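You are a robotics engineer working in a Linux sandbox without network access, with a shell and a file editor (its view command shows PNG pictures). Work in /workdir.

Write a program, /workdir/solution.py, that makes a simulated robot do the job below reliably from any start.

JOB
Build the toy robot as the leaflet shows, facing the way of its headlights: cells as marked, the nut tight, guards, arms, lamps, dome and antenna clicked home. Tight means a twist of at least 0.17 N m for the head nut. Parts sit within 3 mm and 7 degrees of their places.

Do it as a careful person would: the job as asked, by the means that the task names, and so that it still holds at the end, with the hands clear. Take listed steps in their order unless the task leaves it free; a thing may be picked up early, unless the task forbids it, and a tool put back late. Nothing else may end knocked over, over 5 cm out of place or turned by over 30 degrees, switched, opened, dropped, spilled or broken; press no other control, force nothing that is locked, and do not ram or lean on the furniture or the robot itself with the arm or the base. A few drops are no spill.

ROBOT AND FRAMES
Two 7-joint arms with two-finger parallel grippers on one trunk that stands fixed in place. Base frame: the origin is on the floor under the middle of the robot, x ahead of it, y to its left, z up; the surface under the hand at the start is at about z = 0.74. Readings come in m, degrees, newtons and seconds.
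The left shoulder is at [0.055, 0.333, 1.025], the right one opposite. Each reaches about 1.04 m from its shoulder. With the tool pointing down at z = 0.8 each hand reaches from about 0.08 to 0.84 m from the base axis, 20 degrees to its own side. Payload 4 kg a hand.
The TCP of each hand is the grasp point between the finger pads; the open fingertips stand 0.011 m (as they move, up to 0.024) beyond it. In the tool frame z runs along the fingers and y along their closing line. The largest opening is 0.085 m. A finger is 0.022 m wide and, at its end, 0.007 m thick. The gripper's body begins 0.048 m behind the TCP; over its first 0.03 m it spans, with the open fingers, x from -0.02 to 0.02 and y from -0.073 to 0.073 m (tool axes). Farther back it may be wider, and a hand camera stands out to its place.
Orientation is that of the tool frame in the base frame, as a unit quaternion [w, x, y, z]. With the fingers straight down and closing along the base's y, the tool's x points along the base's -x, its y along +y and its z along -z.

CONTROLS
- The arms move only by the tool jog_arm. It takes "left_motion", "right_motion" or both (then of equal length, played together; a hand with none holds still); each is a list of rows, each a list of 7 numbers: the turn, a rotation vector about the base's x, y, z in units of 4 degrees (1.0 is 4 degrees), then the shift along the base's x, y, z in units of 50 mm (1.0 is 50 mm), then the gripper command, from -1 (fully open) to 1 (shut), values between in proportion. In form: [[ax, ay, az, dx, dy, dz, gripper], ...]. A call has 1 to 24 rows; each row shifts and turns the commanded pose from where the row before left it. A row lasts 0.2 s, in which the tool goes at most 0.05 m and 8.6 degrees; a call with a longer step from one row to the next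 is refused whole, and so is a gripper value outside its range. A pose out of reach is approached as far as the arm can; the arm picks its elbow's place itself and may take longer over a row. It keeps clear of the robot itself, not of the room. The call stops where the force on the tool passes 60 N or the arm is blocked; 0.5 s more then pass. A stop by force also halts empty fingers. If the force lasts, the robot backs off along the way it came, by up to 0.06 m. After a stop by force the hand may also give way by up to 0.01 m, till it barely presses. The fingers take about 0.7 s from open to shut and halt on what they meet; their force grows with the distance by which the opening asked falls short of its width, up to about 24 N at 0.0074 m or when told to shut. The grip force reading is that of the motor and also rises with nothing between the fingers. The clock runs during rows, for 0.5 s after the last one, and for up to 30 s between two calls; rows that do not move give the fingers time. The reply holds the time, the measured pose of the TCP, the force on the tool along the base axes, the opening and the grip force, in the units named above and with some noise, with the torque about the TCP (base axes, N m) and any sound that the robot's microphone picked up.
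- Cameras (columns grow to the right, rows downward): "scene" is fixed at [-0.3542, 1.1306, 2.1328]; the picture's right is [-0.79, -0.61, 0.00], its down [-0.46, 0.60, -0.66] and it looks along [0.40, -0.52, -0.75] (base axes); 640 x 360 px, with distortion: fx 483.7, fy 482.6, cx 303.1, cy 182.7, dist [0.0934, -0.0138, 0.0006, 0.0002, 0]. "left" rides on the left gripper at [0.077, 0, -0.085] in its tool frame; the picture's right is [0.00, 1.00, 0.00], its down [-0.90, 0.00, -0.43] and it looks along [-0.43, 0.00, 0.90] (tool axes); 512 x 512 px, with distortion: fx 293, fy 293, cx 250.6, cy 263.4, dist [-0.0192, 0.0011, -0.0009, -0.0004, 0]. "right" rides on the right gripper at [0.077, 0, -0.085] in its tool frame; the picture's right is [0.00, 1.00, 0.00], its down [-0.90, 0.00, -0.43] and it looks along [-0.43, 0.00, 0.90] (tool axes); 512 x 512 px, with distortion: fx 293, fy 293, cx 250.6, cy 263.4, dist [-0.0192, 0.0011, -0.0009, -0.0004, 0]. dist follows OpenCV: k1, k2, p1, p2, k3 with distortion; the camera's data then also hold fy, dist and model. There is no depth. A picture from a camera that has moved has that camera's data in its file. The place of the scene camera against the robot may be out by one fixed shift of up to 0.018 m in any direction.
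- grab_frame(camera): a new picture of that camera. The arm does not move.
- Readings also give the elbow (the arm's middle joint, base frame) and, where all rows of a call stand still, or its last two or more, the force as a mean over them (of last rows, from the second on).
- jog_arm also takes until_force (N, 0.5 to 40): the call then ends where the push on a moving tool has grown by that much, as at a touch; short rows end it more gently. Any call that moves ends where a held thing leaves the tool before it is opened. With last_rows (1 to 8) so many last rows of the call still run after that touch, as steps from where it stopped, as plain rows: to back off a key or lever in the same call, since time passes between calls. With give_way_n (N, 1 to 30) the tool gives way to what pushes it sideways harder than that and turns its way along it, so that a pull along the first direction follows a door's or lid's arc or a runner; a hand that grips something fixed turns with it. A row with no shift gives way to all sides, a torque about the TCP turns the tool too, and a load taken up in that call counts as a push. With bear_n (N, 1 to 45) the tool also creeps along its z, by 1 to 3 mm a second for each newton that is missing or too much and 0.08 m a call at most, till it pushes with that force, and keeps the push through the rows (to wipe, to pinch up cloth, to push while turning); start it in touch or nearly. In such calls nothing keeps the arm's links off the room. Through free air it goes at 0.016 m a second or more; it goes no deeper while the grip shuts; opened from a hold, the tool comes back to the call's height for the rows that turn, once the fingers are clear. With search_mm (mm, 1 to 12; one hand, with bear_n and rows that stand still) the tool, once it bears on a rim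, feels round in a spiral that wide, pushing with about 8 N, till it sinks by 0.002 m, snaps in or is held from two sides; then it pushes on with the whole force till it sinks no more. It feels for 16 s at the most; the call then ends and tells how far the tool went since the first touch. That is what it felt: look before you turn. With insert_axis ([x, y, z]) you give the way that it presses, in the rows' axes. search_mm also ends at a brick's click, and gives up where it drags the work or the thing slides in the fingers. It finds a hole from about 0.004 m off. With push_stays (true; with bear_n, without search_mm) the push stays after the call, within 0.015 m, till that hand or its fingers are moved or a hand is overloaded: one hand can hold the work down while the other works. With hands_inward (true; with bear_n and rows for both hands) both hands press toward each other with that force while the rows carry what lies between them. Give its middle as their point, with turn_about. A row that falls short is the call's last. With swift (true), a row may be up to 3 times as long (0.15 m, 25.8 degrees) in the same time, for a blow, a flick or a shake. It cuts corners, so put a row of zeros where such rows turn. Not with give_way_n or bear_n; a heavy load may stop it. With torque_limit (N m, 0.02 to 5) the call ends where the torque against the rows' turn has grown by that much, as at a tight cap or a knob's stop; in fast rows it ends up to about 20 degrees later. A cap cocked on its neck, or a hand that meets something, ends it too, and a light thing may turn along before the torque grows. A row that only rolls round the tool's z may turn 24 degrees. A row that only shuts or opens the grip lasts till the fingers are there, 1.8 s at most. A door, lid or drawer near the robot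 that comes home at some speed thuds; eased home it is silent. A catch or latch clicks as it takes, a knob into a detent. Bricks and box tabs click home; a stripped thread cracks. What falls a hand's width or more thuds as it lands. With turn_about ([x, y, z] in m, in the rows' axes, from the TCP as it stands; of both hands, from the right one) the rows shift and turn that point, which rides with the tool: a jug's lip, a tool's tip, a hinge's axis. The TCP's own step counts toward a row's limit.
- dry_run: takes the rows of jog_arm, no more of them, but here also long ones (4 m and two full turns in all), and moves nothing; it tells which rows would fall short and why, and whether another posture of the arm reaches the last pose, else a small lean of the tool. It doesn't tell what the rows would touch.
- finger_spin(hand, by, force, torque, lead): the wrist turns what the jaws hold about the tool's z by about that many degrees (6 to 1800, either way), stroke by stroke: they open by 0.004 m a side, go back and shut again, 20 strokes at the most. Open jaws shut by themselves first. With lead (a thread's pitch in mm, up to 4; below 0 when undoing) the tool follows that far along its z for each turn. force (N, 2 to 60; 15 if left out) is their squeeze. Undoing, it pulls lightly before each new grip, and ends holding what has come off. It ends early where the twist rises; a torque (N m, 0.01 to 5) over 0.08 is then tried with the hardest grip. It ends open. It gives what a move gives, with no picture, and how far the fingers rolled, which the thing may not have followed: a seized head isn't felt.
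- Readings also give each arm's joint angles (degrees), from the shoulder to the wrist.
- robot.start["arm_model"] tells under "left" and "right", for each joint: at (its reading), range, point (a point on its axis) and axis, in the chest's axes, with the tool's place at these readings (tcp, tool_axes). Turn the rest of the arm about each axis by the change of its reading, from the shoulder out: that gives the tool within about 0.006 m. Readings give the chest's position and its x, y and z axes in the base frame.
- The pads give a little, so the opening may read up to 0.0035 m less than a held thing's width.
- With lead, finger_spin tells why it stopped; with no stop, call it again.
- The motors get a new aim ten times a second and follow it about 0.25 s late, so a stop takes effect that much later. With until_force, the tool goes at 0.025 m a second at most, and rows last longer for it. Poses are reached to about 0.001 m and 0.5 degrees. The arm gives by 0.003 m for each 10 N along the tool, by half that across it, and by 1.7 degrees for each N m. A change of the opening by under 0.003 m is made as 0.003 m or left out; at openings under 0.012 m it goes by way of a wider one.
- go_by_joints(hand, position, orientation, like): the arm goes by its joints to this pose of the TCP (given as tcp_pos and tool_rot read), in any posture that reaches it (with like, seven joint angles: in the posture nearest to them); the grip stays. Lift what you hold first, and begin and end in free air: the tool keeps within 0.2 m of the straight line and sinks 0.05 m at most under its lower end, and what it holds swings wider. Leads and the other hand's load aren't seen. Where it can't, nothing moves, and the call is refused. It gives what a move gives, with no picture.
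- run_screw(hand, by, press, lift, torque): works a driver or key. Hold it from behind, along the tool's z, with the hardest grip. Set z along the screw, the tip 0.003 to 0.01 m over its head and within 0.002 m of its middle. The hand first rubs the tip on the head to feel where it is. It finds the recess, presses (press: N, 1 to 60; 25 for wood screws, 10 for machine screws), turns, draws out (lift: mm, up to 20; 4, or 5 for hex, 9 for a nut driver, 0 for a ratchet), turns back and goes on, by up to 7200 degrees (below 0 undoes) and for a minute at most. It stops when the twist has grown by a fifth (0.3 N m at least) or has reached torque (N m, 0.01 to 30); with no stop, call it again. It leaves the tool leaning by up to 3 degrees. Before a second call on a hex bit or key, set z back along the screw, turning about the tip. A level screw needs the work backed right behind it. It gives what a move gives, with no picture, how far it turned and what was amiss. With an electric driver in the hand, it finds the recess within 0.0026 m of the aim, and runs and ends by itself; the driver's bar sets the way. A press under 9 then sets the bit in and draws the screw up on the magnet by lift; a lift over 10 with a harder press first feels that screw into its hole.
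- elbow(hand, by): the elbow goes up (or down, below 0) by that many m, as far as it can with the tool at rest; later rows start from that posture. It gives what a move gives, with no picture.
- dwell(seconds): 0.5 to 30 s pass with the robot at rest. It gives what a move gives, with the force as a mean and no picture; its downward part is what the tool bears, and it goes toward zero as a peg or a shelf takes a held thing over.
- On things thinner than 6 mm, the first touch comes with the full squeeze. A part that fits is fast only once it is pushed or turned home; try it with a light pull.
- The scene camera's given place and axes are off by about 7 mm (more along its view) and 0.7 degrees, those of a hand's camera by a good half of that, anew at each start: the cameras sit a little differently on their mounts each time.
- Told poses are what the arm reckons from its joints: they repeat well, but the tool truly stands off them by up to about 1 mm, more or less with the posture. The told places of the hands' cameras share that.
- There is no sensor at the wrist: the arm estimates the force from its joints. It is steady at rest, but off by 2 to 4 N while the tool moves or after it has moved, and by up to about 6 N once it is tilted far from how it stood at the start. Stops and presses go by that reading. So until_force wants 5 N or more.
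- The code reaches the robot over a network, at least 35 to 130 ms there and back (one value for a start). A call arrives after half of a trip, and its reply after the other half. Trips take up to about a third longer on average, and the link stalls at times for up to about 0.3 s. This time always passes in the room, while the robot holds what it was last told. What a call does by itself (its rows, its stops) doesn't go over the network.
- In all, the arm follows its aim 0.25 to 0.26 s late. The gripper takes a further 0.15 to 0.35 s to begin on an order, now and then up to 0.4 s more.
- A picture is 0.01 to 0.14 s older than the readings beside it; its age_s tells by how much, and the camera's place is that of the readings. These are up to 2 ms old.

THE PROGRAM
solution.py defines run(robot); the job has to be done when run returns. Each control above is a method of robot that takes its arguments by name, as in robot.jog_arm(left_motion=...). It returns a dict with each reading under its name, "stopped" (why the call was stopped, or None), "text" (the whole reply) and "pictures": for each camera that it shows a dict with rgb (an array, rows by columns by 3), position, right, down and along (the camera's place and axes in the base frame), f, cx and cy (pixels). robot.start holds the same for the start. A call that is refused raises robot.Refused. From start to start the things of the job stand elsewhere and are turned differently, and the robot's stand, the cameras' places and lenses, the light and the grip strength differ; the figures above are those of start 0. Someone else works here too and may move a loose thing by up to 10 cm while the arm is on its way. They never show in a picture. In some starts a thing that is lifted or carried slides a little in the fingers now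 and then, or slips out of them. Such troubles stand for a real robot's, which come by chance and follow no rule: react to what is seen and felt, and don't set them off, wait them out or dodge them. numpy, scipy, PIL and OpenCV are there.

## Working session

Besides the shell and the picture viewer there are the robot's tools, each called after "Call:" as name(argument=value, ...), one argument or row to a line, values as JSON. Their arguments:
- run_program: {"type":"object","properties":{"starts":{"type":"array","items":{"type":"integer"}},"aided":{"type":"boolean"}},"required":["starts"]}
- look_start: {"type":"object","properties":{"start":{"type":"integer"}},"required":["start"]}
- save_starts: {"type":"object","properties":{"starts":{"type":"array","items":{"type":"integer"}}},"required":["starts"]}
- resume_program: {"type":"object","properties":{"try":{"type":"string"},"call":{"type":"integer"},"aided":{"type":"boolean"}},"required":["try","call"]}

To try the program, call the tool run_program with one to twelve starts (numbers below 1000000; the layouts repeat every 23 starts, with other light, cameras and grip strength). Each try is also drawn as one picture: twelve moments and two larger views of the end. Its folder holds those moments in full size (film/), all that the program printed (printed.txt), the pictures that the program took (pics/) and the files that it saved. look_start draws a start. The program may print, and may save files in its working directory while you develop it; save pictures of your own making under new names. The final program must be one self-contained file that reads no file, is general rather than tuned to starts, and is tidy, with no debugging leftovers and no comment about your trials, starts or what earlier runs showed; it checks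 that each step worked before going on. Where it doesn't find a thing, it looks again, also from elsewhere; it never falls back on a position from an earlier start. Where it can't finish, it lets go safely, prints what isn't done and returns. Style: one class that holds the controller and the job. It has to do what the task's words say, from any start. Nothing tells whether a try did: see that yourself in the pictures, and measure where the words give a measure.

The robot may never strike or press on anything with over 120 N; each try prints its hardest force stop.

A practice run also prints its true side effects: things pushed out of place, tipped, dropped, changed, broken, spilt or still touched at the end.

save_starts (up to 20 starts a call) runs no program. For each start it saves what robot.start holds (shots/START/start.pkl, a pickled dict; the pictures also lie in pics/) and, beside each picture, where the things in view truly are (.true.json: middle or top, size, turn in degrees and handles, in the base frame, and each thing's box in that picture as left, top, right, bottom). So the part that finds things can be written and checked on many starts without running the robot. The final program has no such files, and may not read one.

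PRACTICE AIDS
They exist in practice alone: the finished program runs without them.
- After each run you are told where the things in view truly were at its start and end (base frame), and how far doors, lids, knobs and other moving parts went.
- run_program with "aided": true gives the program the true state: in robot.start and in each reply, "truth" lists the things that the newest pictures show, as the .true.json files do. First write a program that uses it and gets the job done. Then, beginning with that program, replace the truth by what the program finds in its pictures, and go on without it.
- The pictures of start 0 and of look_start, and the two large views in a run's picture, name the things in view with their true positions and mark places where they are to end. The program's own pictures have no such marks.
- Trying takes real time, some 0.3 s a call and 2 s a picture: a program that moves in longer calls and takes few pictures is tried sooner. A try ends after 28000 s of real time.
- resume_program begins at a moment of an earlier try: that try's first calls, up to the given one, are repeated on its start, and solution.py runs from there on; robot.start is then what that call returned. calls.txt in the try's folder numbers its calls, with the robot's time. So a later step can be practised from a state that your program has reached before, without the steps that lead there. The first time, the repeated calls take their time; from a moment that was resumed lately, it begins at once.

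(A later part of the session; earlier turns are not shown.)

```bash
cd /workdir; cat src/h_find.py; cat dev/dbg.py
```

```text
# ---------------------------------------------------------------- finding things on the bench

SIDES = [np.eye(4), turn(0, 90), turn(0, -90), turn(1, 90), turn(1, -90), turn(0, 180)]
ROUND = 24


def come_to_rest(shape, side):
    """The orientation into which a shape falls from one of its sides."""
    tips = turn(2, np.arange(0, 360, 30)) @ turn(1, 1) @ turn(2, -np.arange(0, 360, 30))
    for _ in range(40):
        tries = np.r_[[side], tips @ side]
        side = tries[np.argmin(np.max(tries[:, 2, :3] @ (shape.middle - shape.corners).T, axis=1) + 3e-5 * (np.arange(13) > 0))]
    return side


def kind_of(name, key, spins, common, rare, count=1, reversible=False):
    """A part's telling material, how many turns about z leave it the same, which of the SIDES it often lies on and
    which after a fall, and whether it is the same upside down."""
    shape = SHAPES[name]
    rests = [come_to_rest(shape, SIDES[int(k)]) for k in common + rare]
    return Record(name=name, shape=shape, key=MATERIAL[key], spins=spins, count=count, sides=rests, common=rests[:len(common)] or rests,
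                  reversal=shift(2 * shape.centre[2] * UP) @ SIDES[5] if reversible else np.eye(4))


KINDS = {row[0]: kind_of(*row) for row in (
    ("base", "grey", 1, "0", ""), ("torso", "blue", 1, "0", "135"), ("cover", "blue", 2, "0", "135"), ("head", "grey", 1, "0", "35"),
    ("guard", "red", 2, "0", "15", 2), ("panel", "cream", 1, "", "4"), ("antenna", "red", ROUND, "", "1"),
    ("waist ring", "black", ROUND, "0", "1", 1, True), ("arm", "black", 1, "012", "35", 2), ("cell", "navy", ROUND, "01", "5", 2),
    ("dome", "orange", ROUND, "0", "15"), ("backpack", "gold", 1, "0134", ""), ("neck ring", "brass", ROUND, "0", "1", 1, True),
    ("nut", "brass", ROUND, "015", ""), ("claw", "red", 1, "0", "134", 2, True),
    ("green lamp", "green", ROUND, "01", ""), ("red lamp", "red", ROUND, "01", ""))}
# Turns that leave a part's outline the same, but not its face.
TWINS = {**dict.fromkeys(("base", "torso", "head", "panel"), turn(2, 180)), "backpack": shift(0, 0, 0.05) @ turn(0, 180)}
PANEL_TURNS = shift(27.15 * MM * UP) @ turn(0, np.arange(0, 360, 90)) @ shift(-27.15 * MM * UP)
HOMES = {"panel": shift(np.r_[PANEL_SLOT, 0] * MM) @ turn(2, 180), "antenna": shift(np.r_[ANTENNA_BLOCK, 0] * MM)}
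BENCH = np.array([(-0.183, -0.61), (0.34, 0.58)])


def lookup(view, points, table):
    """The entries of a picture-sized table under world points; zero out of view."""
    pixels, depth = project(view, points)
    pixels[depth < 0.02] = -9
    return cv2.remap(table, np.clip(pixels, -9, 999).astype(np.float32), None, cv2.INTER_NEAREST)


def uncovered(view, bodies):
    """The pixels that show neither the fingers nor one of the bodies."""
    size = view.image.shape[1::-1]
    free = render(view, list(bodies) + [(view.fingers, view.tool)], np.r_[0, 0, size], 2).face < 0
    return cv2.erode(cv2.resize(free.astype(np.float32), size, interpolation=cv2.INTER_NEAREST), np.ones((3, 3)))


def within_bench(mat, points):
    """Whether points are over the part of the table where things may lie."""
    local = moved(inverse(mat), points)[..., :2]
    return np.all((local > BENCH[0]) & (local < BENCH[1]), axis=-1)


def on_bench(view, mat):
    size = view.image.shape[1::-1]
    pixels = np.stack(np.meshgrid(np.arange(1.5, size[0], 4), np.arange(1.5, size[1], 4)), axis=-1)
    return cv2.resize(np.float32(within_bench(mat, at_height(view, pixels, TABLE_TOP))), size)


def best_border(views, places, inside, outside):
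    """The place that has wood on the outside of a border and none on its inside."""
    score = np.zeros(len(places))
    for view in views:
        wood = (cv2.blur(COLOUR_FITS[view.tones, MATERIAL["wood"]], (3, 3)) + 1) * uncovered(view, [])
        for k in range(0, len(places), 4000):
            within, beyond = (lookup(view, moved(places[k:k + 4000], side), wood) for side in (inside, outside))
            score[k:k + 4000] += np.sum((beyond - within) * (within * beyond > 0), axis=1)
    return places[np.argmax(score)]


def grid_of(xs, ys, z, yaws):
    x, y, yaw = np.reshape(np.meshgrid(xs, ys, yaws), (3, -1))
    places = turn(2, yaw)
    places[:, :3, 3] = np.c_[x, y, np.full(len(x), z)]
    return places


def border(half_x, half_y, count):
    """Points along a rectangle's four sides."""
    corners = oblong(half_x, half_y)
    points = np.linspace(corners, np.roll(corners, -1, axis=0), count + 2)[1:-1].reshape(-1, 2)
    return np.c_[points, np.zeros(len(points))] * MM


def find_mat(views):
    places = grid_of(np.arange(0.3, 0.68, 0.008), np.arange(-0.14, 0.26, 0.008), MAT_TOP, (-3, -1.5, 0, 1.5, 3))
    guess = best_border(views, places, border(131, 421, 12), border(149, 439, 12))
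    return fit(MAT, guess, certainty((0.01, 0.01, 1e-4), (0.02, 0.02, 2)), views, [], (8, 4, 2))


def find_leaflet(views, mat):
    card = turn(1, -65) @ shift(0.15, 0, 0)
    inside, outside = (moved(card, border(150 + d, 220 + d, 8)) for d in (-12, 12))
    places = mat @ grid_of(np.arange(0.1, 0.46, 0.012), np.arange(-0.5, 0.5, 0.012), TABLE_TOP - MAT_TOP, np.arange(-42, 43, 4))
    guess = best_border(views, places, inside, outside)
    return fit(LEAFLET, guess, certainty((0.01, 0.01, 0.001), (0.1, 0.1, 3)), views, [], (8, 5, 3))


def floor_under(mat, points):
    local = moved(inverse(mat), points)
    return np.where(np.all(np.abs(local[..., :2]) < np.multiply(MAT_HALF, MM), axis=-1), MAT_TOP, TABLE_TOP)


def standing(shape, orientation, spot):
    """A shape in the given orientation with its middle over a spot and its lowest point on it."""
    R = orientation[:3, :3]
    return pose(spot - np.r_[(R @ shape.middle)[:2], np.min(shape.corners @ R[2])], R)


def settled(shape, T, mat):
    """The pose in which a part comes to rest below T, and how sure that makes it; over the mat's edge it tips."""
    middle = moved(T, shape.middle)
    local = moved(inverse(mat), middle)
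    beyond = np.abs(local[:2]) - np.multiply(MAT_HALF, MM)
    edge = mat @ turn(2, 90 * np.argmax(beyond) + 180 * (local[np.argmax(beyond)] < 0))
    tips = np.arange(0, 33, 2) if -2 * MM < beyond.max() < shape.radius else np.zeros(1)
    tipped = shift(middle) @ edge @ turn(1, tips) @ inverse(edge)
    tipped[:, :3, 3] = middle
    tipped = tipped @ shift(-middle) @ T
    points = moved(tipped, shape.cloud)
    lift = np.max(floor_under(mat, points) - points[..., 2], axis=1)
    best = np.argmin(lift + 1e-5 * tips)
    level = np.ptp(floor_under(mat, points[best] + 2 * MM * np.sign(points[best] - middle))) == 0
    prior = certainty((0.01, 0.01, 3e-4), (1.0, 1.0, 20)) if level else certainty((0.01, 0.01, 0.003), (4, 10, 20), edge)
    return shift(0, 0, lift[best]) @ tipped[best], prior


def stand_of(kind, mat):
    """A list with a part's pose in its stand, if it has one."""
    return [mat @ HOMES[kind.name]] if kind.name in HOMES else []


def hot_spots(kind, views, mat):
    """Places on the bench that show a part's telling colour, the likeliest first."""
    shape, step = kind.shape, 4 * MM
    x, y = np.meshgrid(*[np.arange(*ends, step) for ends in BENCH.T])
    points = moved(mat, np.stack([x, y, np.full(x.shape, min(abs(shape.middle[2]), 0.03) + 2 * MM)], axis=-1))
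    heat = sum(lookup(v, points, np.maximum(COLOUR_ODDS[v.tones, kind.key] - 1, 0) * v.free) for v in views)
    heat = heat / np.maximum(sum(lookup(v, points, v.free) for v in views), 1)
    size = min(shape.radius, 0.06) / step
    heat = cv2.GaussianBlur(heat, (0, 0), 0.45 * size)
    peaks = (heat == ndimage.maximum_filter(heat, int(1.5 * size))) & (heat > 0.08 * heat.max() + 0.01)
    return points[peaks][np.argsort(-heat[peaks])]


def guesses_at(kind, spot, views, mat, sides):
    """A part on each side and in each heading, slid about a spot to where its colours suit best; best first."""
    shape = kind.shape
    size = min(shape.radius, 0.075)
    scale, half, slide = size / 15, 22, 12
    offsets = np.moveaxis(np.mgrid[-half - slide:half + slide + 1, -half - slide:half + slide + 1], 0, -1)
    points = spot + scale * np.stack([offsets[..., 1], -offsets[..., 0], 0 * offsets[..., 0]], axis=-1)
    merit = lambda v: lookup(v, points[half:-half, half:-half], v.free).mean() / np.linalg.norm(v.camera[:3, 3] - spot) ** 2
    layers = []
    for view in sorted(views, key=merit)[-2:]:
        eye = view.camera[:3, 3]
        overhead = Record(camera=pose(eye, turn(0, 180)), focal=np.full(2, (eye[2] - spot[2]) / scale),
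                          centre=half + (eye - spot)[:2] * (1, -1) / scale)
        odds = {m: lookup(view, points, COLOUR_ODDS[view.tones, m] * view.free) for m in np.unique(shape.materials)}
        layers.append((overhead, odds))
    guesses = []
    for side in sides:
        for yaw in np.arange(0, 360 / (kind.spins if abs(side[2, 2]) > 0.9 else 1), 15):
            T = standing(shape, turn(2, yaw) @ side, np.r_[spot[:2], floor_under(mat, spot)])
            score = 0
            for overhead, odds in layers:
                drawn = render(overhead, [(shape, T)], np.array([0, 0, 2 * half + 1, 2 * half + 1]))
                materials = drawn.materials[drawn.face]
                score = score + sum(cv2.matchTemplate(odds[m], np.float32(materials == m), cv2.TM_CCORR) for m in odds)
            row, column = np.unravel_index(np.argmax(score), score.shape)
            guesses.append((score.max(), shift((column - slide) * scale, (slide - row) * scale, 0) @ T))
    return [T for _, T in sorted(guesses, key=lambda guess: -guess[0])]


def difference(kind, A, B):
    """The angle between two poses of a part, where turns that leave it the same don't count."""
    spins = kind.spins
    if spins == ROUND:
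        return angle(A[:3, 2], B[:3, 2])
    return min(apart(A @ turn(2, 360 * k / spins), B)[1] for k in range(spins))


def contrast(views, shape, T, rivals, bodies):
    """The colour evidence for and against a shape at T, from the pixels that would differ with the rivals in its stead."""
    gains = [np.zeros(0)]
    for view in views:
        box = window(view, shape, T, 4)
        if box is not None:
            others = bystanders(view, shape, T, bodies) + [(view.fingers, view.tool)]
            this, that = (drawn.materials[drawn.face] for drawn in (render(view, some + others, box) for some in ([(shape, T)], rivals)))
            patch = np.s_[box[1]:box[3], box[0]:box[2]]
            differ = ndimage.binary_erosion(this != that, np.ones((2, 2))) & (view.image[patch].max(2) < 250)
            fits = COLOUR_FITS[view.tones[patch][differ]]
            fits[:, MATERIAL["other"]] = np.maximum(fits[:, MATERIAL["mat"]], fits[:, MATERIAL["wood"]])
            gains.append(fits[np.arange(len(fits)), this[differ]] - fits[np.arange(len(fits)), that[differ]])
    gains = np.concatenate(gains)
    return gains[gains > 0].sum(), -gains[gains < 0].sum()


def judged(shape, guess, prior, views, bodies, reaches=(7, 4, 2.5, 1.5), start=None):
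    """A fit with its colour evidence, its score in log odds, and its merit, which is near 1 for a true find."""
    found = fit(shape, guess, prior, views, bodies, reaches, start)
    pro, contra = contrast(found.views, shape, found.T, [], bodies)
    strayed = offset(found.T, guess)
    found.share, found.evidence = (pro + 1) / (pro + contra + 2), pro + contra
    found.score = found.support + 0.15 * (pro - contra) - strayed @ prior @ strayed / 2
    found.merit = (found.match + found.share) / 1.2 - 0.5
    return found


def lead_of(best, rivals):
    """How far a score is ahead of its rivals, in units of what chance makes of it; it is plain beyond 1."""
    return (best.score - max(rival.score for rival in rivals)) / np.sqrt(2 * abs(best.score) + 20)


def socket_proof(T, views):
    """Evidence that the backpack's socket, a dark spot, is at the end where T has it."""
    total = 0.0
    for view, (sign, end) in itertools.product(views, ((1, T), (-1, T @ TWINS["backpack"]))):
        spots = moved(end, np.c_[np.r_[circle(1.5, 6), np.zeros((1, 2)), circle(6.5, 8)], np.full(15, 50)] * MM)
        to_eye = view.camera[:3, 3] - spots[6]
        size = view.focal[0] * 6.4 * MM * (end[:3, 2] @ to_eye) / (to_eye @ to_eye)
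        grey = lookup(view, spots[None], np.float32(view.image.sum(2)) * view.free)[0]
        if size > 2 and grey.min() > 0:
            total += sign * np.clip(0.78 - grey[:7].min() / np.median(grey[7:]), -0.2, 0.3) * (size - 2) * 2
    return total


def twin_proof(kind, T, views, bodies):
    """Evidence that a part is as at T, not as its twin; it is plain beyond 1 or -1."""
    if kind.name == "backpack":
        return socket_proof(T, views)
    return np.subtract(*contrast(views, kind.shape, T, [(kind.shape, T @ TWINS[kind.name])], bodies)) / 150


def identify(kind, spot, views, bodies, mat, sides, known=()):
    """The pose at a spot that the views bear out best, with its lead; their free pixels must be marked."""
    twin = TWINS.get(kind.name, kind.reversal)
    differs = lambda A, B: min(difference(kind, A, B), difference(kind, A @ twin, B)) > 30
    homes = [home for home in stand_of(kind, mat) if np.linalg.norm((home[:3, 3] - spot)[:2]) < 0.03]
    stood = lambda T: (pose(np.r_[T[:2, 3], MAT_TOP], T), certainty((0.002, 0.002, 0.0006), (3, 3, 2)))
    judge = lambda T: judged(kind.shape, *(stood(T) if homes and T[2, 2] > 0.9 else settled(kind.shape, T, mat)), views, bodies)
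    guesses, rivals = guesses_at(kind, spot, views, mat, sides), []
    for k, T in enumerate(guesses):
        new_side = all(angle(T[2, :3], other[2, :3]) > 30 for other in rivals)
        if all(differs(T, other) for other in rivals) and (new_side or len(rivals) < 4 and k < 40):
            rivals.append(T)
    fits = [judge(T) for T in [*known, *homes, *rivals]]
    best = max(fits, key=lambda found: found.score)
    pivot = shift(moved(best.T, kind.shape.centre))
    fits += [judge(pivot @ turn(2, yaw) @ inverse(pivot) @ best.T) for yaw in (0, -12, 12, 180)]
    best = max(fits, key=lambda found: found.score)
    lead = lead_of(best, [Record(score=0)] + [found for found in fits if differs(found.T, best.T)])
    if kind.name in TWINS:
        proof = twin_proof(kind, best.T, best.views, bodies)
        best, lead = judge(best.T @ twin) if proof < 0 else best, min(lead, abs(proof))
    elif best.T[2, 2] < -0.5:
        best.T = best.T @ twin
    best.lead = lead
    return best


def in_fingers(shape, hold, width, view, bodies, doubt):
    """The pose of a held part that a view bears out best. It may have slid; the farther it would have swung, the
    poorer the fit must be, and the plainer the lead."""
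    local = moved(inverse(hold), shape.cloud)
    outside = np.maximum(np.abs(local[:, ::2] - (0, finger_tip(width) - 18 * MM)) - (11 * MM, 18 * MM), 0).sum(1)
    gap = outside - np.abs(local[:, 1])
    pivot = view.tool @ shift(local[gap < gap.min() + 1.5 * MM].mean(0) * (1, 0, 1))
    guess = view.tool @ inverse(hold)
    lever, fall = pivot[:3, 3] - guess[:3, 3], np.degrees(np.arctan2(-view.tool[2, 0], -view.tool[2, 2]))

    def tried(across, along, swung, swings, slides, ways=(0,)):
        fits = []
        for way, swing, slide in itertools.product(ways, swings, slides):
            frame = pivot @ turn(1, way)
            start = frame @ shift(slide * MM * UP) @ turn(1, swing) @ inverse(frame) @ guess
            prior = certainty((across * MM, 0.25 * MM, along * MM), (1, swung, 1), frame, lever)
            fits.append(judged(shape, guess, prior, [view], bodies, start=start))
        return max(fits, key=lambda found: found.score)

    best = tried(0.8, 1.0, 2, (0,), (0,))
    for good, lead, *search_for in ((np.inf, 0.6, 1.0, 4, 2.5, (0,), (-4, 0, 4, 8), (0, fall)[:1 + (abs(fall) > 15)]),
                                    (np.inf if doubt else 0.85, 1.0, 3, 4, 12, (0, -8, 8, -18, 18), (0, -4, 5)),
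                                    (0.7, 2.5, 4, 5, 40, (-30, 30, -45, 45, -62, 62, -80, 80), (0, -4, 5))):
        if best.merit < good and lead_of(other := tried(*search_for), [best]) > lead:
            best = other
    return best


def on_seat(shape, seat, depth, play, views, bodies):
    """The pose at or over a seat that the views bear out best, whether that is home, and the lead of that answer."""
    fits = []
    for up in np.r_[np.arange(0, min(depth + 3 * MM, 0.024), 4 * MM), np.arange(0.024, depth + 3 * MM, 7 * MM)]:
        if up < 0.024 or max(found.merit for found in fits) < 0.85:
            fits.append(judged(shape, shift(up * UP) @ seat, certainty((0.0007, 0.0007, 0.002), (2, 2, 3)), views, bodies, (4, 2.5, 1.5)))
            fits[-1].home = np.all(np.less(apart(fits[-1].T, seat), (play, 5)))
    best = max(fits, key=lambda found: found.score)
    best.lead = lead_of(best, [Record(score=0)] + [found for found in fits if found.home != best.home])
    return best


def mark_free(views, bodies, mat):
    for view in views:
        view.free = uncovered(view, bodies) * on_bench(view, mat)


def search(kind, views, bodies, mat, sides):
    """The best find of a part anywhere on the bench, among what the bodies leave uncovered."""
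    mark_free(views, bodies, mat)
    best = Record(merit=0, lead=0)
    for spot in [home[:3, 3] for home in stand_of(kind, mat)] + list(hot_spots(kind, views, mat)[:5]):
        found = identify(kind, spot, views, bodies, mat, sides)
        if found.score > 0 and within_bench(mat, moved(found.T, kind.shape.middle)):
            best = max(best, found, key=lambda found: found.merit)
        if best.merit > 0.85 or best.merit > 0.6 and kind.name in HOMES and best.T[2, 2] > 0.9:
            break
    return best

import pickle, time, sys, traceback, os, glob
np.set_printoptions(precision=2, suppress=True, linewidth=200)
cv2.setNumThreads(1)
LOG = open('log.txt', 'w', buffering=1)
def say(*a): print(*a, file=LOG)
B = None; CAP = 2700
FAULTS = [('panel', .25)] + [(n, .1) for n in ('left arm', 'right claw', 'green lamp', 'dome', 'antenna', 'backpack', 'nut')]
LAST = {}; WRONG = 0
def _spy(name):
    plain = globals()[name]
    def logged(*a, **k):
        f = plain(*a, **k); LAST.setdefault(name, []).append(Record(**{q: v for q, v in vars(f).items() if q != 'views'})); del LAST[name][:-30]
        return f
    globals()[name] = logged
for _n in ('fit', 'identify', 'on_seat', 'best_press', 'search', 'judged', 'in_fingers'): _spy(_n)
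def d6(A, Bb, frame=None):
    d = offset(A, Bb); R = np.eye(3) if frame is None else frame[:3, :3]
    return '[%.1f %.1f %.1f | %.1f %.1f %.1f]' % (*(d[:3] @ R * 1000), *np.degrees(d[3:] @ R))
class Spy:
    def __init__(self, robot): self.real, self.start, self.Refused, self.n, self.hand = robot, robot.start, robot.Refused, 0, 'left'
    def __getattr__(me, name):
        def f(**k):
            try: r = getattr(me.real, name)(**k)
            except me.Refused as e: say('      REFUSED', name, e); raise
            me.n += 1; t = r['text']
            if r.get('time', 0) > CAP: raise TimeoutError('cap')
            if name == 'grab_frame': return r
            extra = [l for l in t.split('\n') if not any(l.startswith(k) for k in ('time', 'left_', 'right_', 'chest', 'truth', 'left joints', 'right joints', 'stopped in'))]
            if name != 'dwell': me.hand = k.get('hand') or ('left' if 'left_motion' in k else 'right')
            h = me.hand
            if r['stopped'] or name not in ('jog_arm', 'dwell', 'elbow') or 'bear_n' in k or 'heard' in t or 'leant' in t:
                st = (r['stopped'] or '').replace('the force on the tool changed by as much as was asked; the commanded pose now lies on the row\'s line, as far along as the tool got', 'touch').replace('stopped in ', '')
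                say('      #%d t=%.0f %s %s %s F=%s z=%.1f w=%.1f | %s' % (me.n, r['time'], name, {q: v for q, v in k.items() if 'motion' not in q and q != 'insert_axis'}, st, np.array(r[h + '_contact_force']), r[h + '_tcp_pos'][2] * 1000, r[h + '_grip_width'] * 1000, ' '.join(extra)[:400]))
            return r
        return f
class Pick(pickle.Pickler):
    def persistent_id(self, o):
        if isinstance(o, Record):
            for n, k in KINDS.items():
                if o is k: return 'K' + n
            if o is LEAFLET: return 'L'
            if o is STANDS: return 'S'
            if o is LEAFLET_FOOT: return 'F'
            if hasattr(o, 'image'): return 'V'
class Unpick(pickle.Unpickler):
    def persistent_load(self, i): return KINDS[i[1:]] if i[0] == 'K' else {'L': LEAFLET, 'S': STANDS, 'F': LEAFLET_FOOT, 'V': None}[i]
class Dbg(ToyBuilder):
    cur = 'survey'; nv = 0; resumed = None
    def look(self, hand):
        v = super().look(hand); self.nv += 1; v.n = self.nv; v.width = self.width(hand)
        cv2.imwrite('v%03d.png' % v.n, v.image[:, :, ::-1]); self.keep(v, 'look', self.held)
        return v
    def keep(self, v, tag, focus):
        if not hasattr(v, 'n'): return
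        parts = [(p.kind.name, p.T, p is focus) for p in self.parts if p.T is not None]
        for f in glob.glob('v%03d_look.pkl' % v.n): os.remove(f)
        pickle.dump(dict(tag=self.cur + ' ' + tag, camera=v.camera, tool=v.tool, told=v.told, focal=v.focal, centre=v.centre, white=v.white, hand=v.hand, hold0=getattr(v, 'hold0', None), width=v.width, parts=parts, toy={k: p.T for k, p in self.toy.items()}, fixtures=[self.leaflet[0][1], self.mat] if self.leaflet else [], truth=self.state.get('truth')), open('v%03d_%s.pkl' % (v.n, tag), 'wb'))
    def recover(self, part):
        say('    RECOVER', part.kind.name, part.last); super().recover(part); WRONG and self.recover_wrong and self.recover_wrong(part); say('    recovered', part.T[:3, 3], 'merit %.2f' % LAST['search'][-1].merit if LAST.get('search') else '')
    def travel(self, hand, goal, opening=0.085):
        r = super().travel(hand, goal, opening)
        if not r: say('    TRAVEL FAILED', hand, goal[:3, 3], d6(goal, self.tool(hand)), self.joints(hand), postures(hand, goal))
        return r
    faults = None; armed = 0
    def jog(self, hand, poses):
        if self.armed and self.held and self.held.hand == hand:
            if len(poses) < self.armed: self.armed -= len(poses)
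            else:
                k, self.armed = self.armed, 0; super().jog(hand, poses[:k])
                say('  INJECTED DROP z=%.0f' % (self.tool(hand)[2, 3] * 1000)); self.grip(hand, self.held.width + 0.012); self.call('dwell', seconds=0.5); self.grip(hand, 0); poses = poses[k:]
        return super().jog(hand, poses)
    def survey(self):
        if self.resumed: return
        self.rng = np.random.default_rng(int(self.state['pictures']['left']['rgb'][::7, ::7].sum()))
        self.faults = [n for n, p in FAULTS if self.rng.random() < p] if self.state.get('truth') else []; say('faults', self.faults)
        super().survey(); say('survey t=%.0f cpu=%.0f' % (self.state['time'], time.process_time()), 'base', self.toy['base'].T[:2, 3], round(heading(self.toy['base'].T)), 'missing', [p.kind.name for p in self.parts if p.T is None], 'unsure', [p.kind.name for p in self.parts if not p.plain])
    def persist(self, step):
        if self.resumed:
            if step.label != self.resumed: return True
            self.resumed = None; super().persist(step); raise TimeoutError('test done')
        return super().persist(step)
    def untangle(self, hand, room, loads):
        say('    UNTANGLE', hand, self.joints(hand), self.tool(hand)[:3, 3]); super().untangle(hand, room, loads); say('    untangled', self.joints(hand), self.tool(hand)[:3, 3])
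    def drag(self, part):
        say('    DRAG', part.kind.name, part.T[:3, 3]); super().drag(part)
    def recover_wrong(self, part):
        self.recover_wrong = None; good = [T for n, T, f in pickle.load(open('/workdir/runs/015_start120/v047_inspect.pkl', 'rb'))['parts'] if f][0]; part.T = min(part.T @ PANEL_TURNS, key=lambda T: apart(T, good)[1]) @ PANEL_TURNS[WRONG]; say('    TURNED ON PURPOSE')
    def mount(self, step):
        with open('state_%04d.pkl' % self.robot.n, 'wb') as f: Pick(f).dump({k: v for k, v in vars(self).items() if k not in ('robot', 'setbacks', 'state')} | dict(clock=self.state['time'], tcp=self.state['left_tcp_pos'], joints0={h: self.joints(h) for h in HANDS}, ncalls=self.robot.n))
        try: r = super().mount(step)
        except Exception as e:
            say('  !! SETBACK', repr(e), [f.name for f in traceback.extract_tb(e.__traceback__)][2:]); raise
        if not r: say('  !! AGAIN')
        return r
    def take(self, part, move):
        a, b = move.start @ move.hold, move.goal @ move.hold
        say('  take %s%s %s cost %.1f lean %.0f/%.0f open %.0f at %s up %.0f->%.0f tip %s' % (part.kind.name, ' TO HAND' * hasattr(move, 'onward'), move.hand, move.cost, angle(a[:3, 2], -UP), angle(b[:3, 2], -UP), move.opening * 1000, part.T[:3, 3], angle(move.start[:3, 2], UP), angle(move.goal[:3, 2], UP), (moved(move.hold, finger_tip(move.width) * UP) * 1000).round()))
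        super().take(part, move); say('  taken w=%.1f/%.1f' % (self.width(move.hand) * 1000, move.width * 1000))
        if self.faults and self.cur in self.faults: self.faults.remove(self.cur); self.armed = int(self.rng.integers(*((8, 22) if self.cur == 'panel' else (2, 16))))
    def set_down(self, goal):
        say('  SET DOWN', self.held.kind.name, goal[:3, 3]); super().set_down(goal)
    def study(self, part):
        if not part.plain: say('    study', part.kind.name)
        super().study(part)
    def inspect(self, part, view):
        T = part.T; LAST.pop('identify', 0)
        try: super().inspect(part, view)
        finally:
            i = LAST['identify']
            say('    v%d inspect' % view.n, part.T is not None and d6(part.T, T), 'm=%.2f' % i[0].merit, 'lead', ' '.join('%.1f' % f.lead for f in i), 'plain' if part.plain else 'UNSURE', 'ALONE' if len(i) > 1 and len(part.views) == 1 else ''); self.keep(view, 'inspect', part)
    def regard_held(self, view, doubt=False):
        part = self.held; h = part.hold; c = shift(part.kind.shape.centre); view.hold0 = h
        try: super().regard_held(view, doubt)
        finally:
            f = LAST['in_fingers'][-1]
            say('    v%d held %s m=%.2f n=%d' % (view.n, d6(inverse(part.hold) @ c, inverse(h) @ c), f.merit, f.seen)); self.keep(view, 'held', part)
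    def track(self, view, parent):
        T = self.toy['base'].T; P = inverse(T) @ parent.T; LAST['judged'] = []
        try: super().track(view, parent)
        except RuntimeError: say('    v%d toy LOST' % view.n); raise
        T2 = self.toy['base'].T; F = LAST['judged']
        say('    v%d toy %s m=%.2f' % (view.n, d6(T2, T, T), F[0].merit), ('parent %s m=%.2f' % (d6(inverse(T2) @ parent.T, P), LAST['fit'][-1].match)) if parent is not self.toy['base'] else '')
        if self.held: self.keep(view, 'held', self.held)
    def lower(self, step, peck):
        super().lower(step, peck); say('  lowered to %.1f' % (self.height(step) * 1000), 'peck', peck * 1000, 'F', np.array(self.state[self.held.hand + '_contact_force']))
    def press(self, step, part):
        say('  PRESS'); r = super().press(step, part); p = LAST['best_press'][-1]; say('  pressed', part.fast, p.hand, 'cost %.1f lean %.0f' % (p.cost, angle(p.tool[:3, 2], -UP))); return r
    def retake(self, step, part):
        say('  RETAKE'); return super().retake(step, part)
    def measure(self, step, views):
        f = super().measure(step, views); part = self.toy[step.label]; seat = nearest_alike(part.kind, self.toy[step.parent].T @ step.seat, f.T)
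        if self.cur != 'review' or f.merit < .7 or not f.home:
            say('  v%d CHECK %s home=%s fast=%s %s m=%.2f lead %.1f ev %.0f' % (views[-1].n, step.label, f.home, part.fast, d6(f.T, seat, self.toy['base'].T), f.merit, f.lead, f.evidence))
        if self.cur != 'review': T = part.T; part.T = f.T; self.keep(views[-1], 'check', part); part.T = T
        return f
    def review(self):
        self.cur = 'review'; say('== review  #%d t=%.0f' % (self.robot.n, self.state['time'])); r = super().review()
        say('  REVIEW', [s.label for s in r]); return r

def run(robot):
    global B, WRONG
    B = Dbg(Spy(robot))
    if robot.start['time'] > 1:
        best = None
        for f in sorted(glob.glob('/workdir/runs/*/state_*.pkl')):
            try: d = Unpick(open(f, 'rb')).load()
            except Exception: continue
            miss = sum(np.abs(d['joints0'][h] - B.joints(h)).sum() for h in HANDS) + abs(d['clock'] - robot.start['time']) / 50
            if best is None or miss < best[0]: best = miss, f, d
        say('resumed from', best[:2]); vars(B).update(best[2]); B.resumed = B.cur; B.robot.n = B.ncalls
        for p in B.parts: p.views = []
        B.faults, B.armed = [], 0
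        if B.cur == 'right claw': del PINCHES['claw'][3]
        if B.cur == 'panel': WRONG = 2
    try: left = B.build(); print('LEFT', left)
    except Exception as e: say(traceback.format_exc()); print('EXC', B.cur, repr(e))
    print('t=%.0f cpu=%.0f' % (B.state['time'], time.process_time())); say('== end t=%.0f' % B.state['time'])
```

```bash
cd /workdir/dev; python lg.py 019_start147 | cut -c1-220 | head -60; python lg.py 019_start160 | cut -c1-220 | head -60
```

```text
##### 019_start147
== right guard  #70 t=136 cpu=33 mb=222
 take guard right cost 2.0 lean 9/9 open 34 at [0.36 -0.14 0.75] up 0->0 tip [19. 0. 5.]
 #85 t=160 {} row 6 (right hand): the held thing left the tool; the commanded pose is now the measured one F=[1.6 1.4 0.3] z=851.4 w=0.0 | 
 !! (the guard slipped out of the fingers) <genexpr>, call
== right guard  #85 t=160 cpu=35 mb=226
 RECOVER guard [0.36 -0.14 0.82]
 recovered [0.37 -0.14 0.75] merit 1.14
 take guard left cost 2.3 lean 18/18 open 34 at [0.37 -0.14 0.75] up 1->0 tip [16. 0. 7.]
 lowered to 0.9  F [-0.2 -1.2 4.6]
 #124 t=217 {bear_n: 24} F=[-6. 1.7 23.6] z=816.6 w=22.8 | heard: snap
 v20 CHECK right guard home=True fast=True [0.1 -0.1 0.2 | -0.0 0.1 -0.0] m=1.15 lead 22.8 ev 5508
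== right cell  #128 t=222 cpu=38 mb=230
 take cell left cost 2.1 lean 12/30 open 61 at [0.3 0.59 0.76] up 102->90 tip [0. 1. -0.]
 #140 t=242 {} row 7 (left hand): the held thing left the tool; the commanded pose is now the measured one F=[0.3 0.9 -1.1] z=803.0 w=32.9 | 
 !! (the cell slipped out of the fingers) call, call
== right cell  #141 t=243 cpu=41 mb=231
 RECOVER cell [0.31 0.59 0.78]
 recovered [0.31 0.59 0.76] merit 1.12
 take cell left cost 2.1 lean 8/38 open 61 at [0.39 0.2 0.76] up 91->90 tip [6. 0. -0.]
 v25 held [2.5 -0.4 2.8 | -4.0 -0.9 1.0] m=1.04 n=172
 lowered to 5.8  F [-0.5 1.5 0.3]
 v27 CHECK right cell home=True fast=False [-0.6 -0.5 0.0 | -0.0 -0.3 -0.3] m=1.03 lead 5.4 ev 2197
== left cell  #179 t=299 cpu=46 mb=238
 take cell left cost 2.6 lean 9/45 open 61 at [0.31 0.59 0.76] up 99->90 tip [8. -3. 0.]
 lowered to 5.7  F [0.4 1.3 -1.9]
 v31 CHECK left cell home=True fast=False [0.0 0.4 1.3 | -0.0 -2.9 -0.6] m=1.09 lead 15.5 ev 2523
== panel  #348 t=559 cpu=66 mb=264
 take panel right cost 2.3 lean 9/9 open 63 at [0.32 0.3 0.75] up 0->0 tip [0. 0. 45.]
 INJECTED DROP z=942
 #365 t=590 {} F=[0.1 2. 0.8] z=941.0 w=64.0 | heard: thud
 !! (the panel slipped out of the fingers) <genexpr>, call
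== panel  #367 t=593 cpu=69 mb=267
 RECOVER panel [0.42 0.15 0.88]
 recovered [0.41 0.16 0.75] merit 1.12
 study panel
 take panel TO HAND right cost 3.4 lean 2/50 open 63 at [0.41 0.16 0.75] up 88->50 tip [1. 0. 15.]
 v55 held [-1.4 -0.2 -0.4 | 0.4 -2.8 0.2] m=1.09 n=291
 lowered to 16.4  F [-1.1 0.1 2.3]
 v57 CHECK panel home=True fast=False [-0.0 -0.2 0.8 | 0.3 0.7 0.2] m=1.09 lead 13.0 ev 1614
== right arm  #599 t=1121 cpu=99 mb=295
 take arm right cost 3.0 lean 18/18 open 28 at [0.42 -0.18 0.75] up 1->0 tip [40. 0. 7.]
 lowered to 13.1  F [-0.9 -1.3 0.8]
 lowered to 2.6  F [-1.6 -0.3 4.6]
 v84 CHECK right arm home=True fast=False [-0.4 0.0 2.2 | 0.9 3.0 0.0] m=1.13 lead 3.5 ev 4296
 PRESS
 #661 t=1214 {bear_n: 24} F=[-7. -4.2 24.4] z=926.2 w=0.0 | heard: snap
 pressed True right cost 3.2 lean 35
 v86 CHECK right arm home=True fast=True [-0.2 0.2 0.7 | 0.2 0.2 -0.1] m=1.05 lead 9.4 ev 1305
== right claw  #700 t=1267 cpu=110 mb=303
 take claw right cost 2.5 lean 6/9 open 29 at [0.26 0.17 0.74] up 12->0 tip [-6. -0. 5.]
 INJECTED DROP z=861
 #719 t=1297 dwell {seconds: 0.5} F=[1.7 0.1 1.2] z=860.0 w=30.0 | heard: thud
 !! (the claw slipped out of the fingers) <genexpr>, call
== right claw  #720 t=1298 cpu=112 mb=306
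 RECOVER claw [0.29 0.16 0.83]
 !! (the claw was not found) recover, recover
##### 019_start160
== left arm  #499 t=956 cpu=82 mb=271
 take arm right cost 2.0 lean 19/18 open 28 at [0.42 -0.27 0.75] up 1->0 tip [40. 0. 8.]
 lowered to 1.1  F [0.1 -3.7 2.9]
 v65 CHECK left arm home=True fast=False [-0.7 -0.3 2.8 | -0.1 4.2 0.2] m=1.08 lead 2.4 ev 3153
 PRESS
 #546 t=1028 {bear_n: 24} F=[-3.9 1.9 24.1] z=928.9 w=0.0 | heard: snap
 pressed True left cost 2.5 lean 0
 v67 CHECK left arm home=True fast=True [0.0 0.5 1.2 | -0.5 0.7 -1.2] m=1.10 lead 12.0 ev 2430
== right arm  #549 t=1032 cpu=90 mb=275
 take arm left cost 2.6 lean 22/18 open 22 at [0.58 -0.17 0.74] up 20->0 tip [40. 0. 9.]
 lowered to 0.2  F [0.7 -0.9 2.4]
 v72 CHECK right arm home=True fast=False [-0.5 -0.1 2.0 | 0.8 4.0 -0.4] m=1.06 lead 3.1 ev 3191
 PRESS
 #597 t=1099 {bear_n: 24} F=[-3.1 1. 23.1] z=929.2 w=0.0 | heard: snap
 pressed True left cost 3.0 lean 15
 v74 CHECK right arm home=True fast=True [-0.1 0.1 -0.1 | 0.1 0.5 0.4] m=1.11 lead 12.3 ev 3505
== right claw  #635 t=1149 cpu=100 mb=280
 take claw right cost 2.6 lean 16/10 open 29 at [0.26 0.25 0.74] up 16->1 tip [-4. 0. 6.]
 INJECTED DROP z=848
 #654 t=1182 {} F=[-0.9 -1.2 0.5] z=847.7 w=30.0 | heard: thud
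 !! (the claw slipped out of the fingers) <genexpr>, call
== right claw  #656 t=1185 cpu=102 mb=283
 RECOVER claw [0.27 0.25 0.82]
 !! (the claw was not found) recover, recover
```

```bash
cd /workdir/dev; python lg.py 019_start157 | cut -c1-220 | head -60; python lg.py 019_start140 | cut -c1-220 | head -70
```

```text
##### 019_start157
== right guard  #82 t=150 cpu=35 mb=222
 take guard right cost 2.3 lean 7/9 open 34 at [0.4 -0.22 0.75] up 2->0 tip [19. 0. 5.]
 lowered to 1.3  F [0.7 1.4 4.7]
 #112 t=198 {bear_n: 24} F=[-3.6 -4.2 23.1] z=819.6 w=22.9 | 
 #113 t=200 {bear_n: 32} F=[-5.8 -7.1 31.9] z=819.1 w=22.9 | 
 #114 t=202 {bear_n: 32} F=[-5.8 -5.9 31.8] z=818.7 w=22.9 | 
 v17 CHECK right guard home=True fast=False [-0.6 -1.1 2.1 | -0.3 0.1 0.4] m=1.13 lead 22.7 ev 5622
 PRESS
 #130 t=230 {bear_n: 24} F=[-6.1 0.7 23. ] z=825.3 w=0.0 | heard: snap
 pressed True left cost 0.5 lean 0
 v19 CHECK right guard home=True fast=True [-0.1 -0.3 0.2 | -0.3 0.3 0.3] m=1.01 lead 5.2 ev 5188
== panel  #338 t=547 cpu=64 mb=250
 take panel right cost 2.1 lean 0/0 open 63 at [0.32 0.3 0.75] up 0->0 tip [0. 0. 43.]
 INJECTED DROP z=976
 #361 t=583 {} F=[2. 1.2 1.2] z=976.1 w=63.9 | heard: thud
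 !! (the panel slipped out of the fingers) <genexpr>, call
== panel  #363 t=586 cpu=67 mb=256
 v46 CHECK panel home=False fast=False [-0.6 0.2 5.3 | -0.5 3.6 0.5] m=-0.43 lead -16.5 ev 2164
 v47 CHECK panel home=False fast=False [-1.3 0.0 4.5 | -0.1 3.5 -0.1] m=-0.43 lead -22.5 ev 3845
 !! (the panel is not on the toy) [check]
== panel  #372 t=597 cpu=69 mb=260
 RECOVER panel [0.45 0.14 0.85]
 recovered [0.47 0.06 0.75] merit 0.85
 study panel
 v54 inspect False m=0.55 lead -2.1 0.0 UNSURE 
 !! (the panel is not where it was) inspect, inspect
== panel  #404 t=656 cpu=80 mb=271
 RECOVER panel [0.47 0.09 0.75]
 recovered [0.56 0.48 0.75] merit 0.87
 study panel
 v67 inspect False m=0.76 lead 0.0 0.0 UNSURE 
 !! (the panel is not where it was) inspect, inspect
== panel  #465 t=773 cpu=104 mb=290
 RECOVER panel [0.54 0.46 0.75]
 recovered [0.44 0.2 0.75] merit 0.87
 study panel
 v70 inspect [-27.8 -7.0 0.1 | -1.0 -0.3 -136.6] m=0.70 lead 0.0 0.0 UNSURE 
 v71 inspect False m=0.62 lead 0.0 0.0 UNSURE 
 !! (the panel is not where it was) inspect, inspect
== panel  #485 t=810 cpu=108 mb=290
 RECOVER panel [0.44 0.19 0.75]
 recovered [0.45 0.12 0.75] merit 0.75
 study panel
 v84 inspect False m=0.35 lead 0.3 -1.9 UNSURE 
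 !! (the panel is not where it was) inspect, inspect
== panel  #542 t=922 cpu=135 mb=290
 RECOVER panel [0.45 0.09 0.75]
 recovered [0.32 0.3 0.75] merit 0.93
 study panel
 v87 inspect False m=-0.15 lead -6.0 -5.2 UNSURE 
 !! (the panel is not where it was) inspect, inspect
== panel  #561 t=956 cpu=137 mb=290
 RECOVER panel [0.32 0.33 0.75]
 !! (the panel was not found) recover, recover
== panel  #667 t=1148 cpu=179 mb=290
 RECOVER panel [0.32 0.33 0.75]
 recovered [0.46 0.09 0.75] merit 1.00
 study panel
 v118 inspect [40.4 38.3 -0.0 | -0.0 -0.0 -95.3] m=0.97 lead 0.0 0.0 UNSURE ALONE
##### 019_start140
== backpack  #280 t=445 cpu=57 mb=244
 take backpack right cost 1.6 lean 17/18 open 47 at [0.58 -0.28 0.75] up 1->0 tip [1. 0. 36.]
 lowered to 1.6  F [-4.5 2.6 4.7]
 v41 CHECK backpack home=True fast=False [-2.0 0.0 2.1 | -0.1 -1.1 -0.2] m=1.06 lead 2.4 ev 3500
== panel  #318 t=498 cpu=62 mb=252
 take panel left cost 4.5 lean 10/9 open 63 at [0.42 0.3 0.75] up 1->0 tip [0. 0. 45.]
 INJECTED DROP z=1050
 #337 t=531 {} F=[0.4 -0.1 0.2] z=1050.1 w=64.1 | heard: thud
 !! (the panel slipped out of the fingers) <genexpr>, call
== panel  #339 t=534 cpu=65 mb=252
 RECOVER panel [0.55 0.36 0.99]
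 recovered [0.56 0.12 0.75] merit 0.81
 study panel
 v45 inspect [36.8 -1.9 0.7 | -1.2 0.1 101.9] m=0.75 lead 0.1 0.2 UNSURE 
 v46 inspect [-20.9 19.1 -0.5 | 1.2 -1.1 -94.9] m=0.55 lead 0.0 0.0 UNSURE 
 v47 inspect [48.2 19.9 -0.2 | 2.0 -0.6 -177.5] m=0.81 lead 0.2 0.5 UNSURE 
 DRAG panel [0.62 0.16 0.75]
 !! (no hand can fit the panel as it lies) [fetch]
== panel  #364 t=577 cpu=167 mb=284
 study panel
 v49 inspect False m=-0.08 lead 0.0 0.8 UNSURE 
 !! (the panel is not where it was) inspect, inspect
== panel  #373 t=620 cpu=172 mb=284
 RECOVER panel [0.59 0.16 0.75]
 !! (the panel was not found) recover, recover
== panel  #431 t=722 cpu=195 mb=286
 RECOVER panel [0.59 0.16 0.75]
 recovered [0.64 0.14 0.75] merit 0.81
 study panel
 v64 inspect [-18.2 25.5 0.0 | -0.6 -1.4 -1.2] m=0.82 lead 0.8 0.6 UNSURE 
 v65 inspect False m=-0.08 lead 0.0 0.2 UNSURE 
 !! (the panel is not where it was) inspect, inspect
== panel  #453 t=769 cpu=200 mb=293
 RECOVER panel [0.59 0.16 0.75]
 recovered [0.62 0.46 0.75] merit 0.98
 study panel
 v68 inspect [-61.7 -49.3 0.0 | 0.5 0.1 -127.3] m=0.79 lead 0.0 0.0 UNSURE ALONE
 v69 inspect [43.6 33.5 0.9 | -125.2 128.8 -0.1] m=0.69 lead -0.4 0.2 UNSURE 
 v70 inspect [18.6 4.5 -0.2 | -1.1 0.0 -8.5] m=0.83 lead 0.1 0.7 UNSURE 
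 DRAG panel [0.62 0.45 0.75]
 !! (no hand can fit the panel as it lies) [fetch]
== panel  #479 t=820 cpu=293 mb=236
 study panel
 v72 inspect [-0.2 -2.4 0.5 | 2.4 0.8 -0.2] m=0.69 lead 0.9 0.4 UNSURE 
 v73 inspect [-3.3 0.2 -0.3 | -0.9 0.4 -0.2] m=0.73 lead 0.3 0.1 UNSURE 
 DRAG panel [0.61 0.45 0.75]
 !! (no hand can fit the panel as it lies) [fetch]
== panel  #491 t=865 cpu=385 mb=284
 study panel
 v75 inspect [-50.6 -64.8 -0.2 | 135.3 -118.5 0.4] m=0.87 lead 0.0 0.8 UNSURE ALONE
 v76 inspect [48.2 66.4 0.7 | -126.4 127.0 1.7] m=0.71 lead 0.0 0.2 UNSURE 
 DRAG panel [0.61 0.45 0.75]
 !! (no hand can fit the panel as it lies) [fetch]
== panel  #503 t=920 cpu=477 mb=284
 study panel
 v77 inspect False m=0.67 lead 0.1 0.5 UNSURE 
 !! (the panel is not where it was) inspect, inspect
== panel  #507 t=956 cpu=479 mb=284
 RECOVER panel [0.58 0.43 0.75]
 recovered [0.59 0.4 0.75] merit 0.78
 study panel
 v91 inspect [20.6 13.5 -0.6 | -1.4 0.3 0.2] m=0.86 lead 0.1 0.3 UNSURE ALONE
 v92 inspect [-16.3 -16.7 -0.2 | 80.7 -160.2 -0.4] m=0.78 lead 0.0 0.0 UNSURE ALONE
 DRAG panel [0.6 0.4 0.75]
 !! (no hand can fit the panel as it lies) [fetch]
== panel  #574 t=1083 cpu=601 mb=236
 study panel
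 v93 inspect [-14.0 2.3 0.3 | 75.7 -162.0 0.5] m=0.69 lead 0.1 0.7 UNSURE 
 DRAG panel [0.58 0.4 0.75]
```

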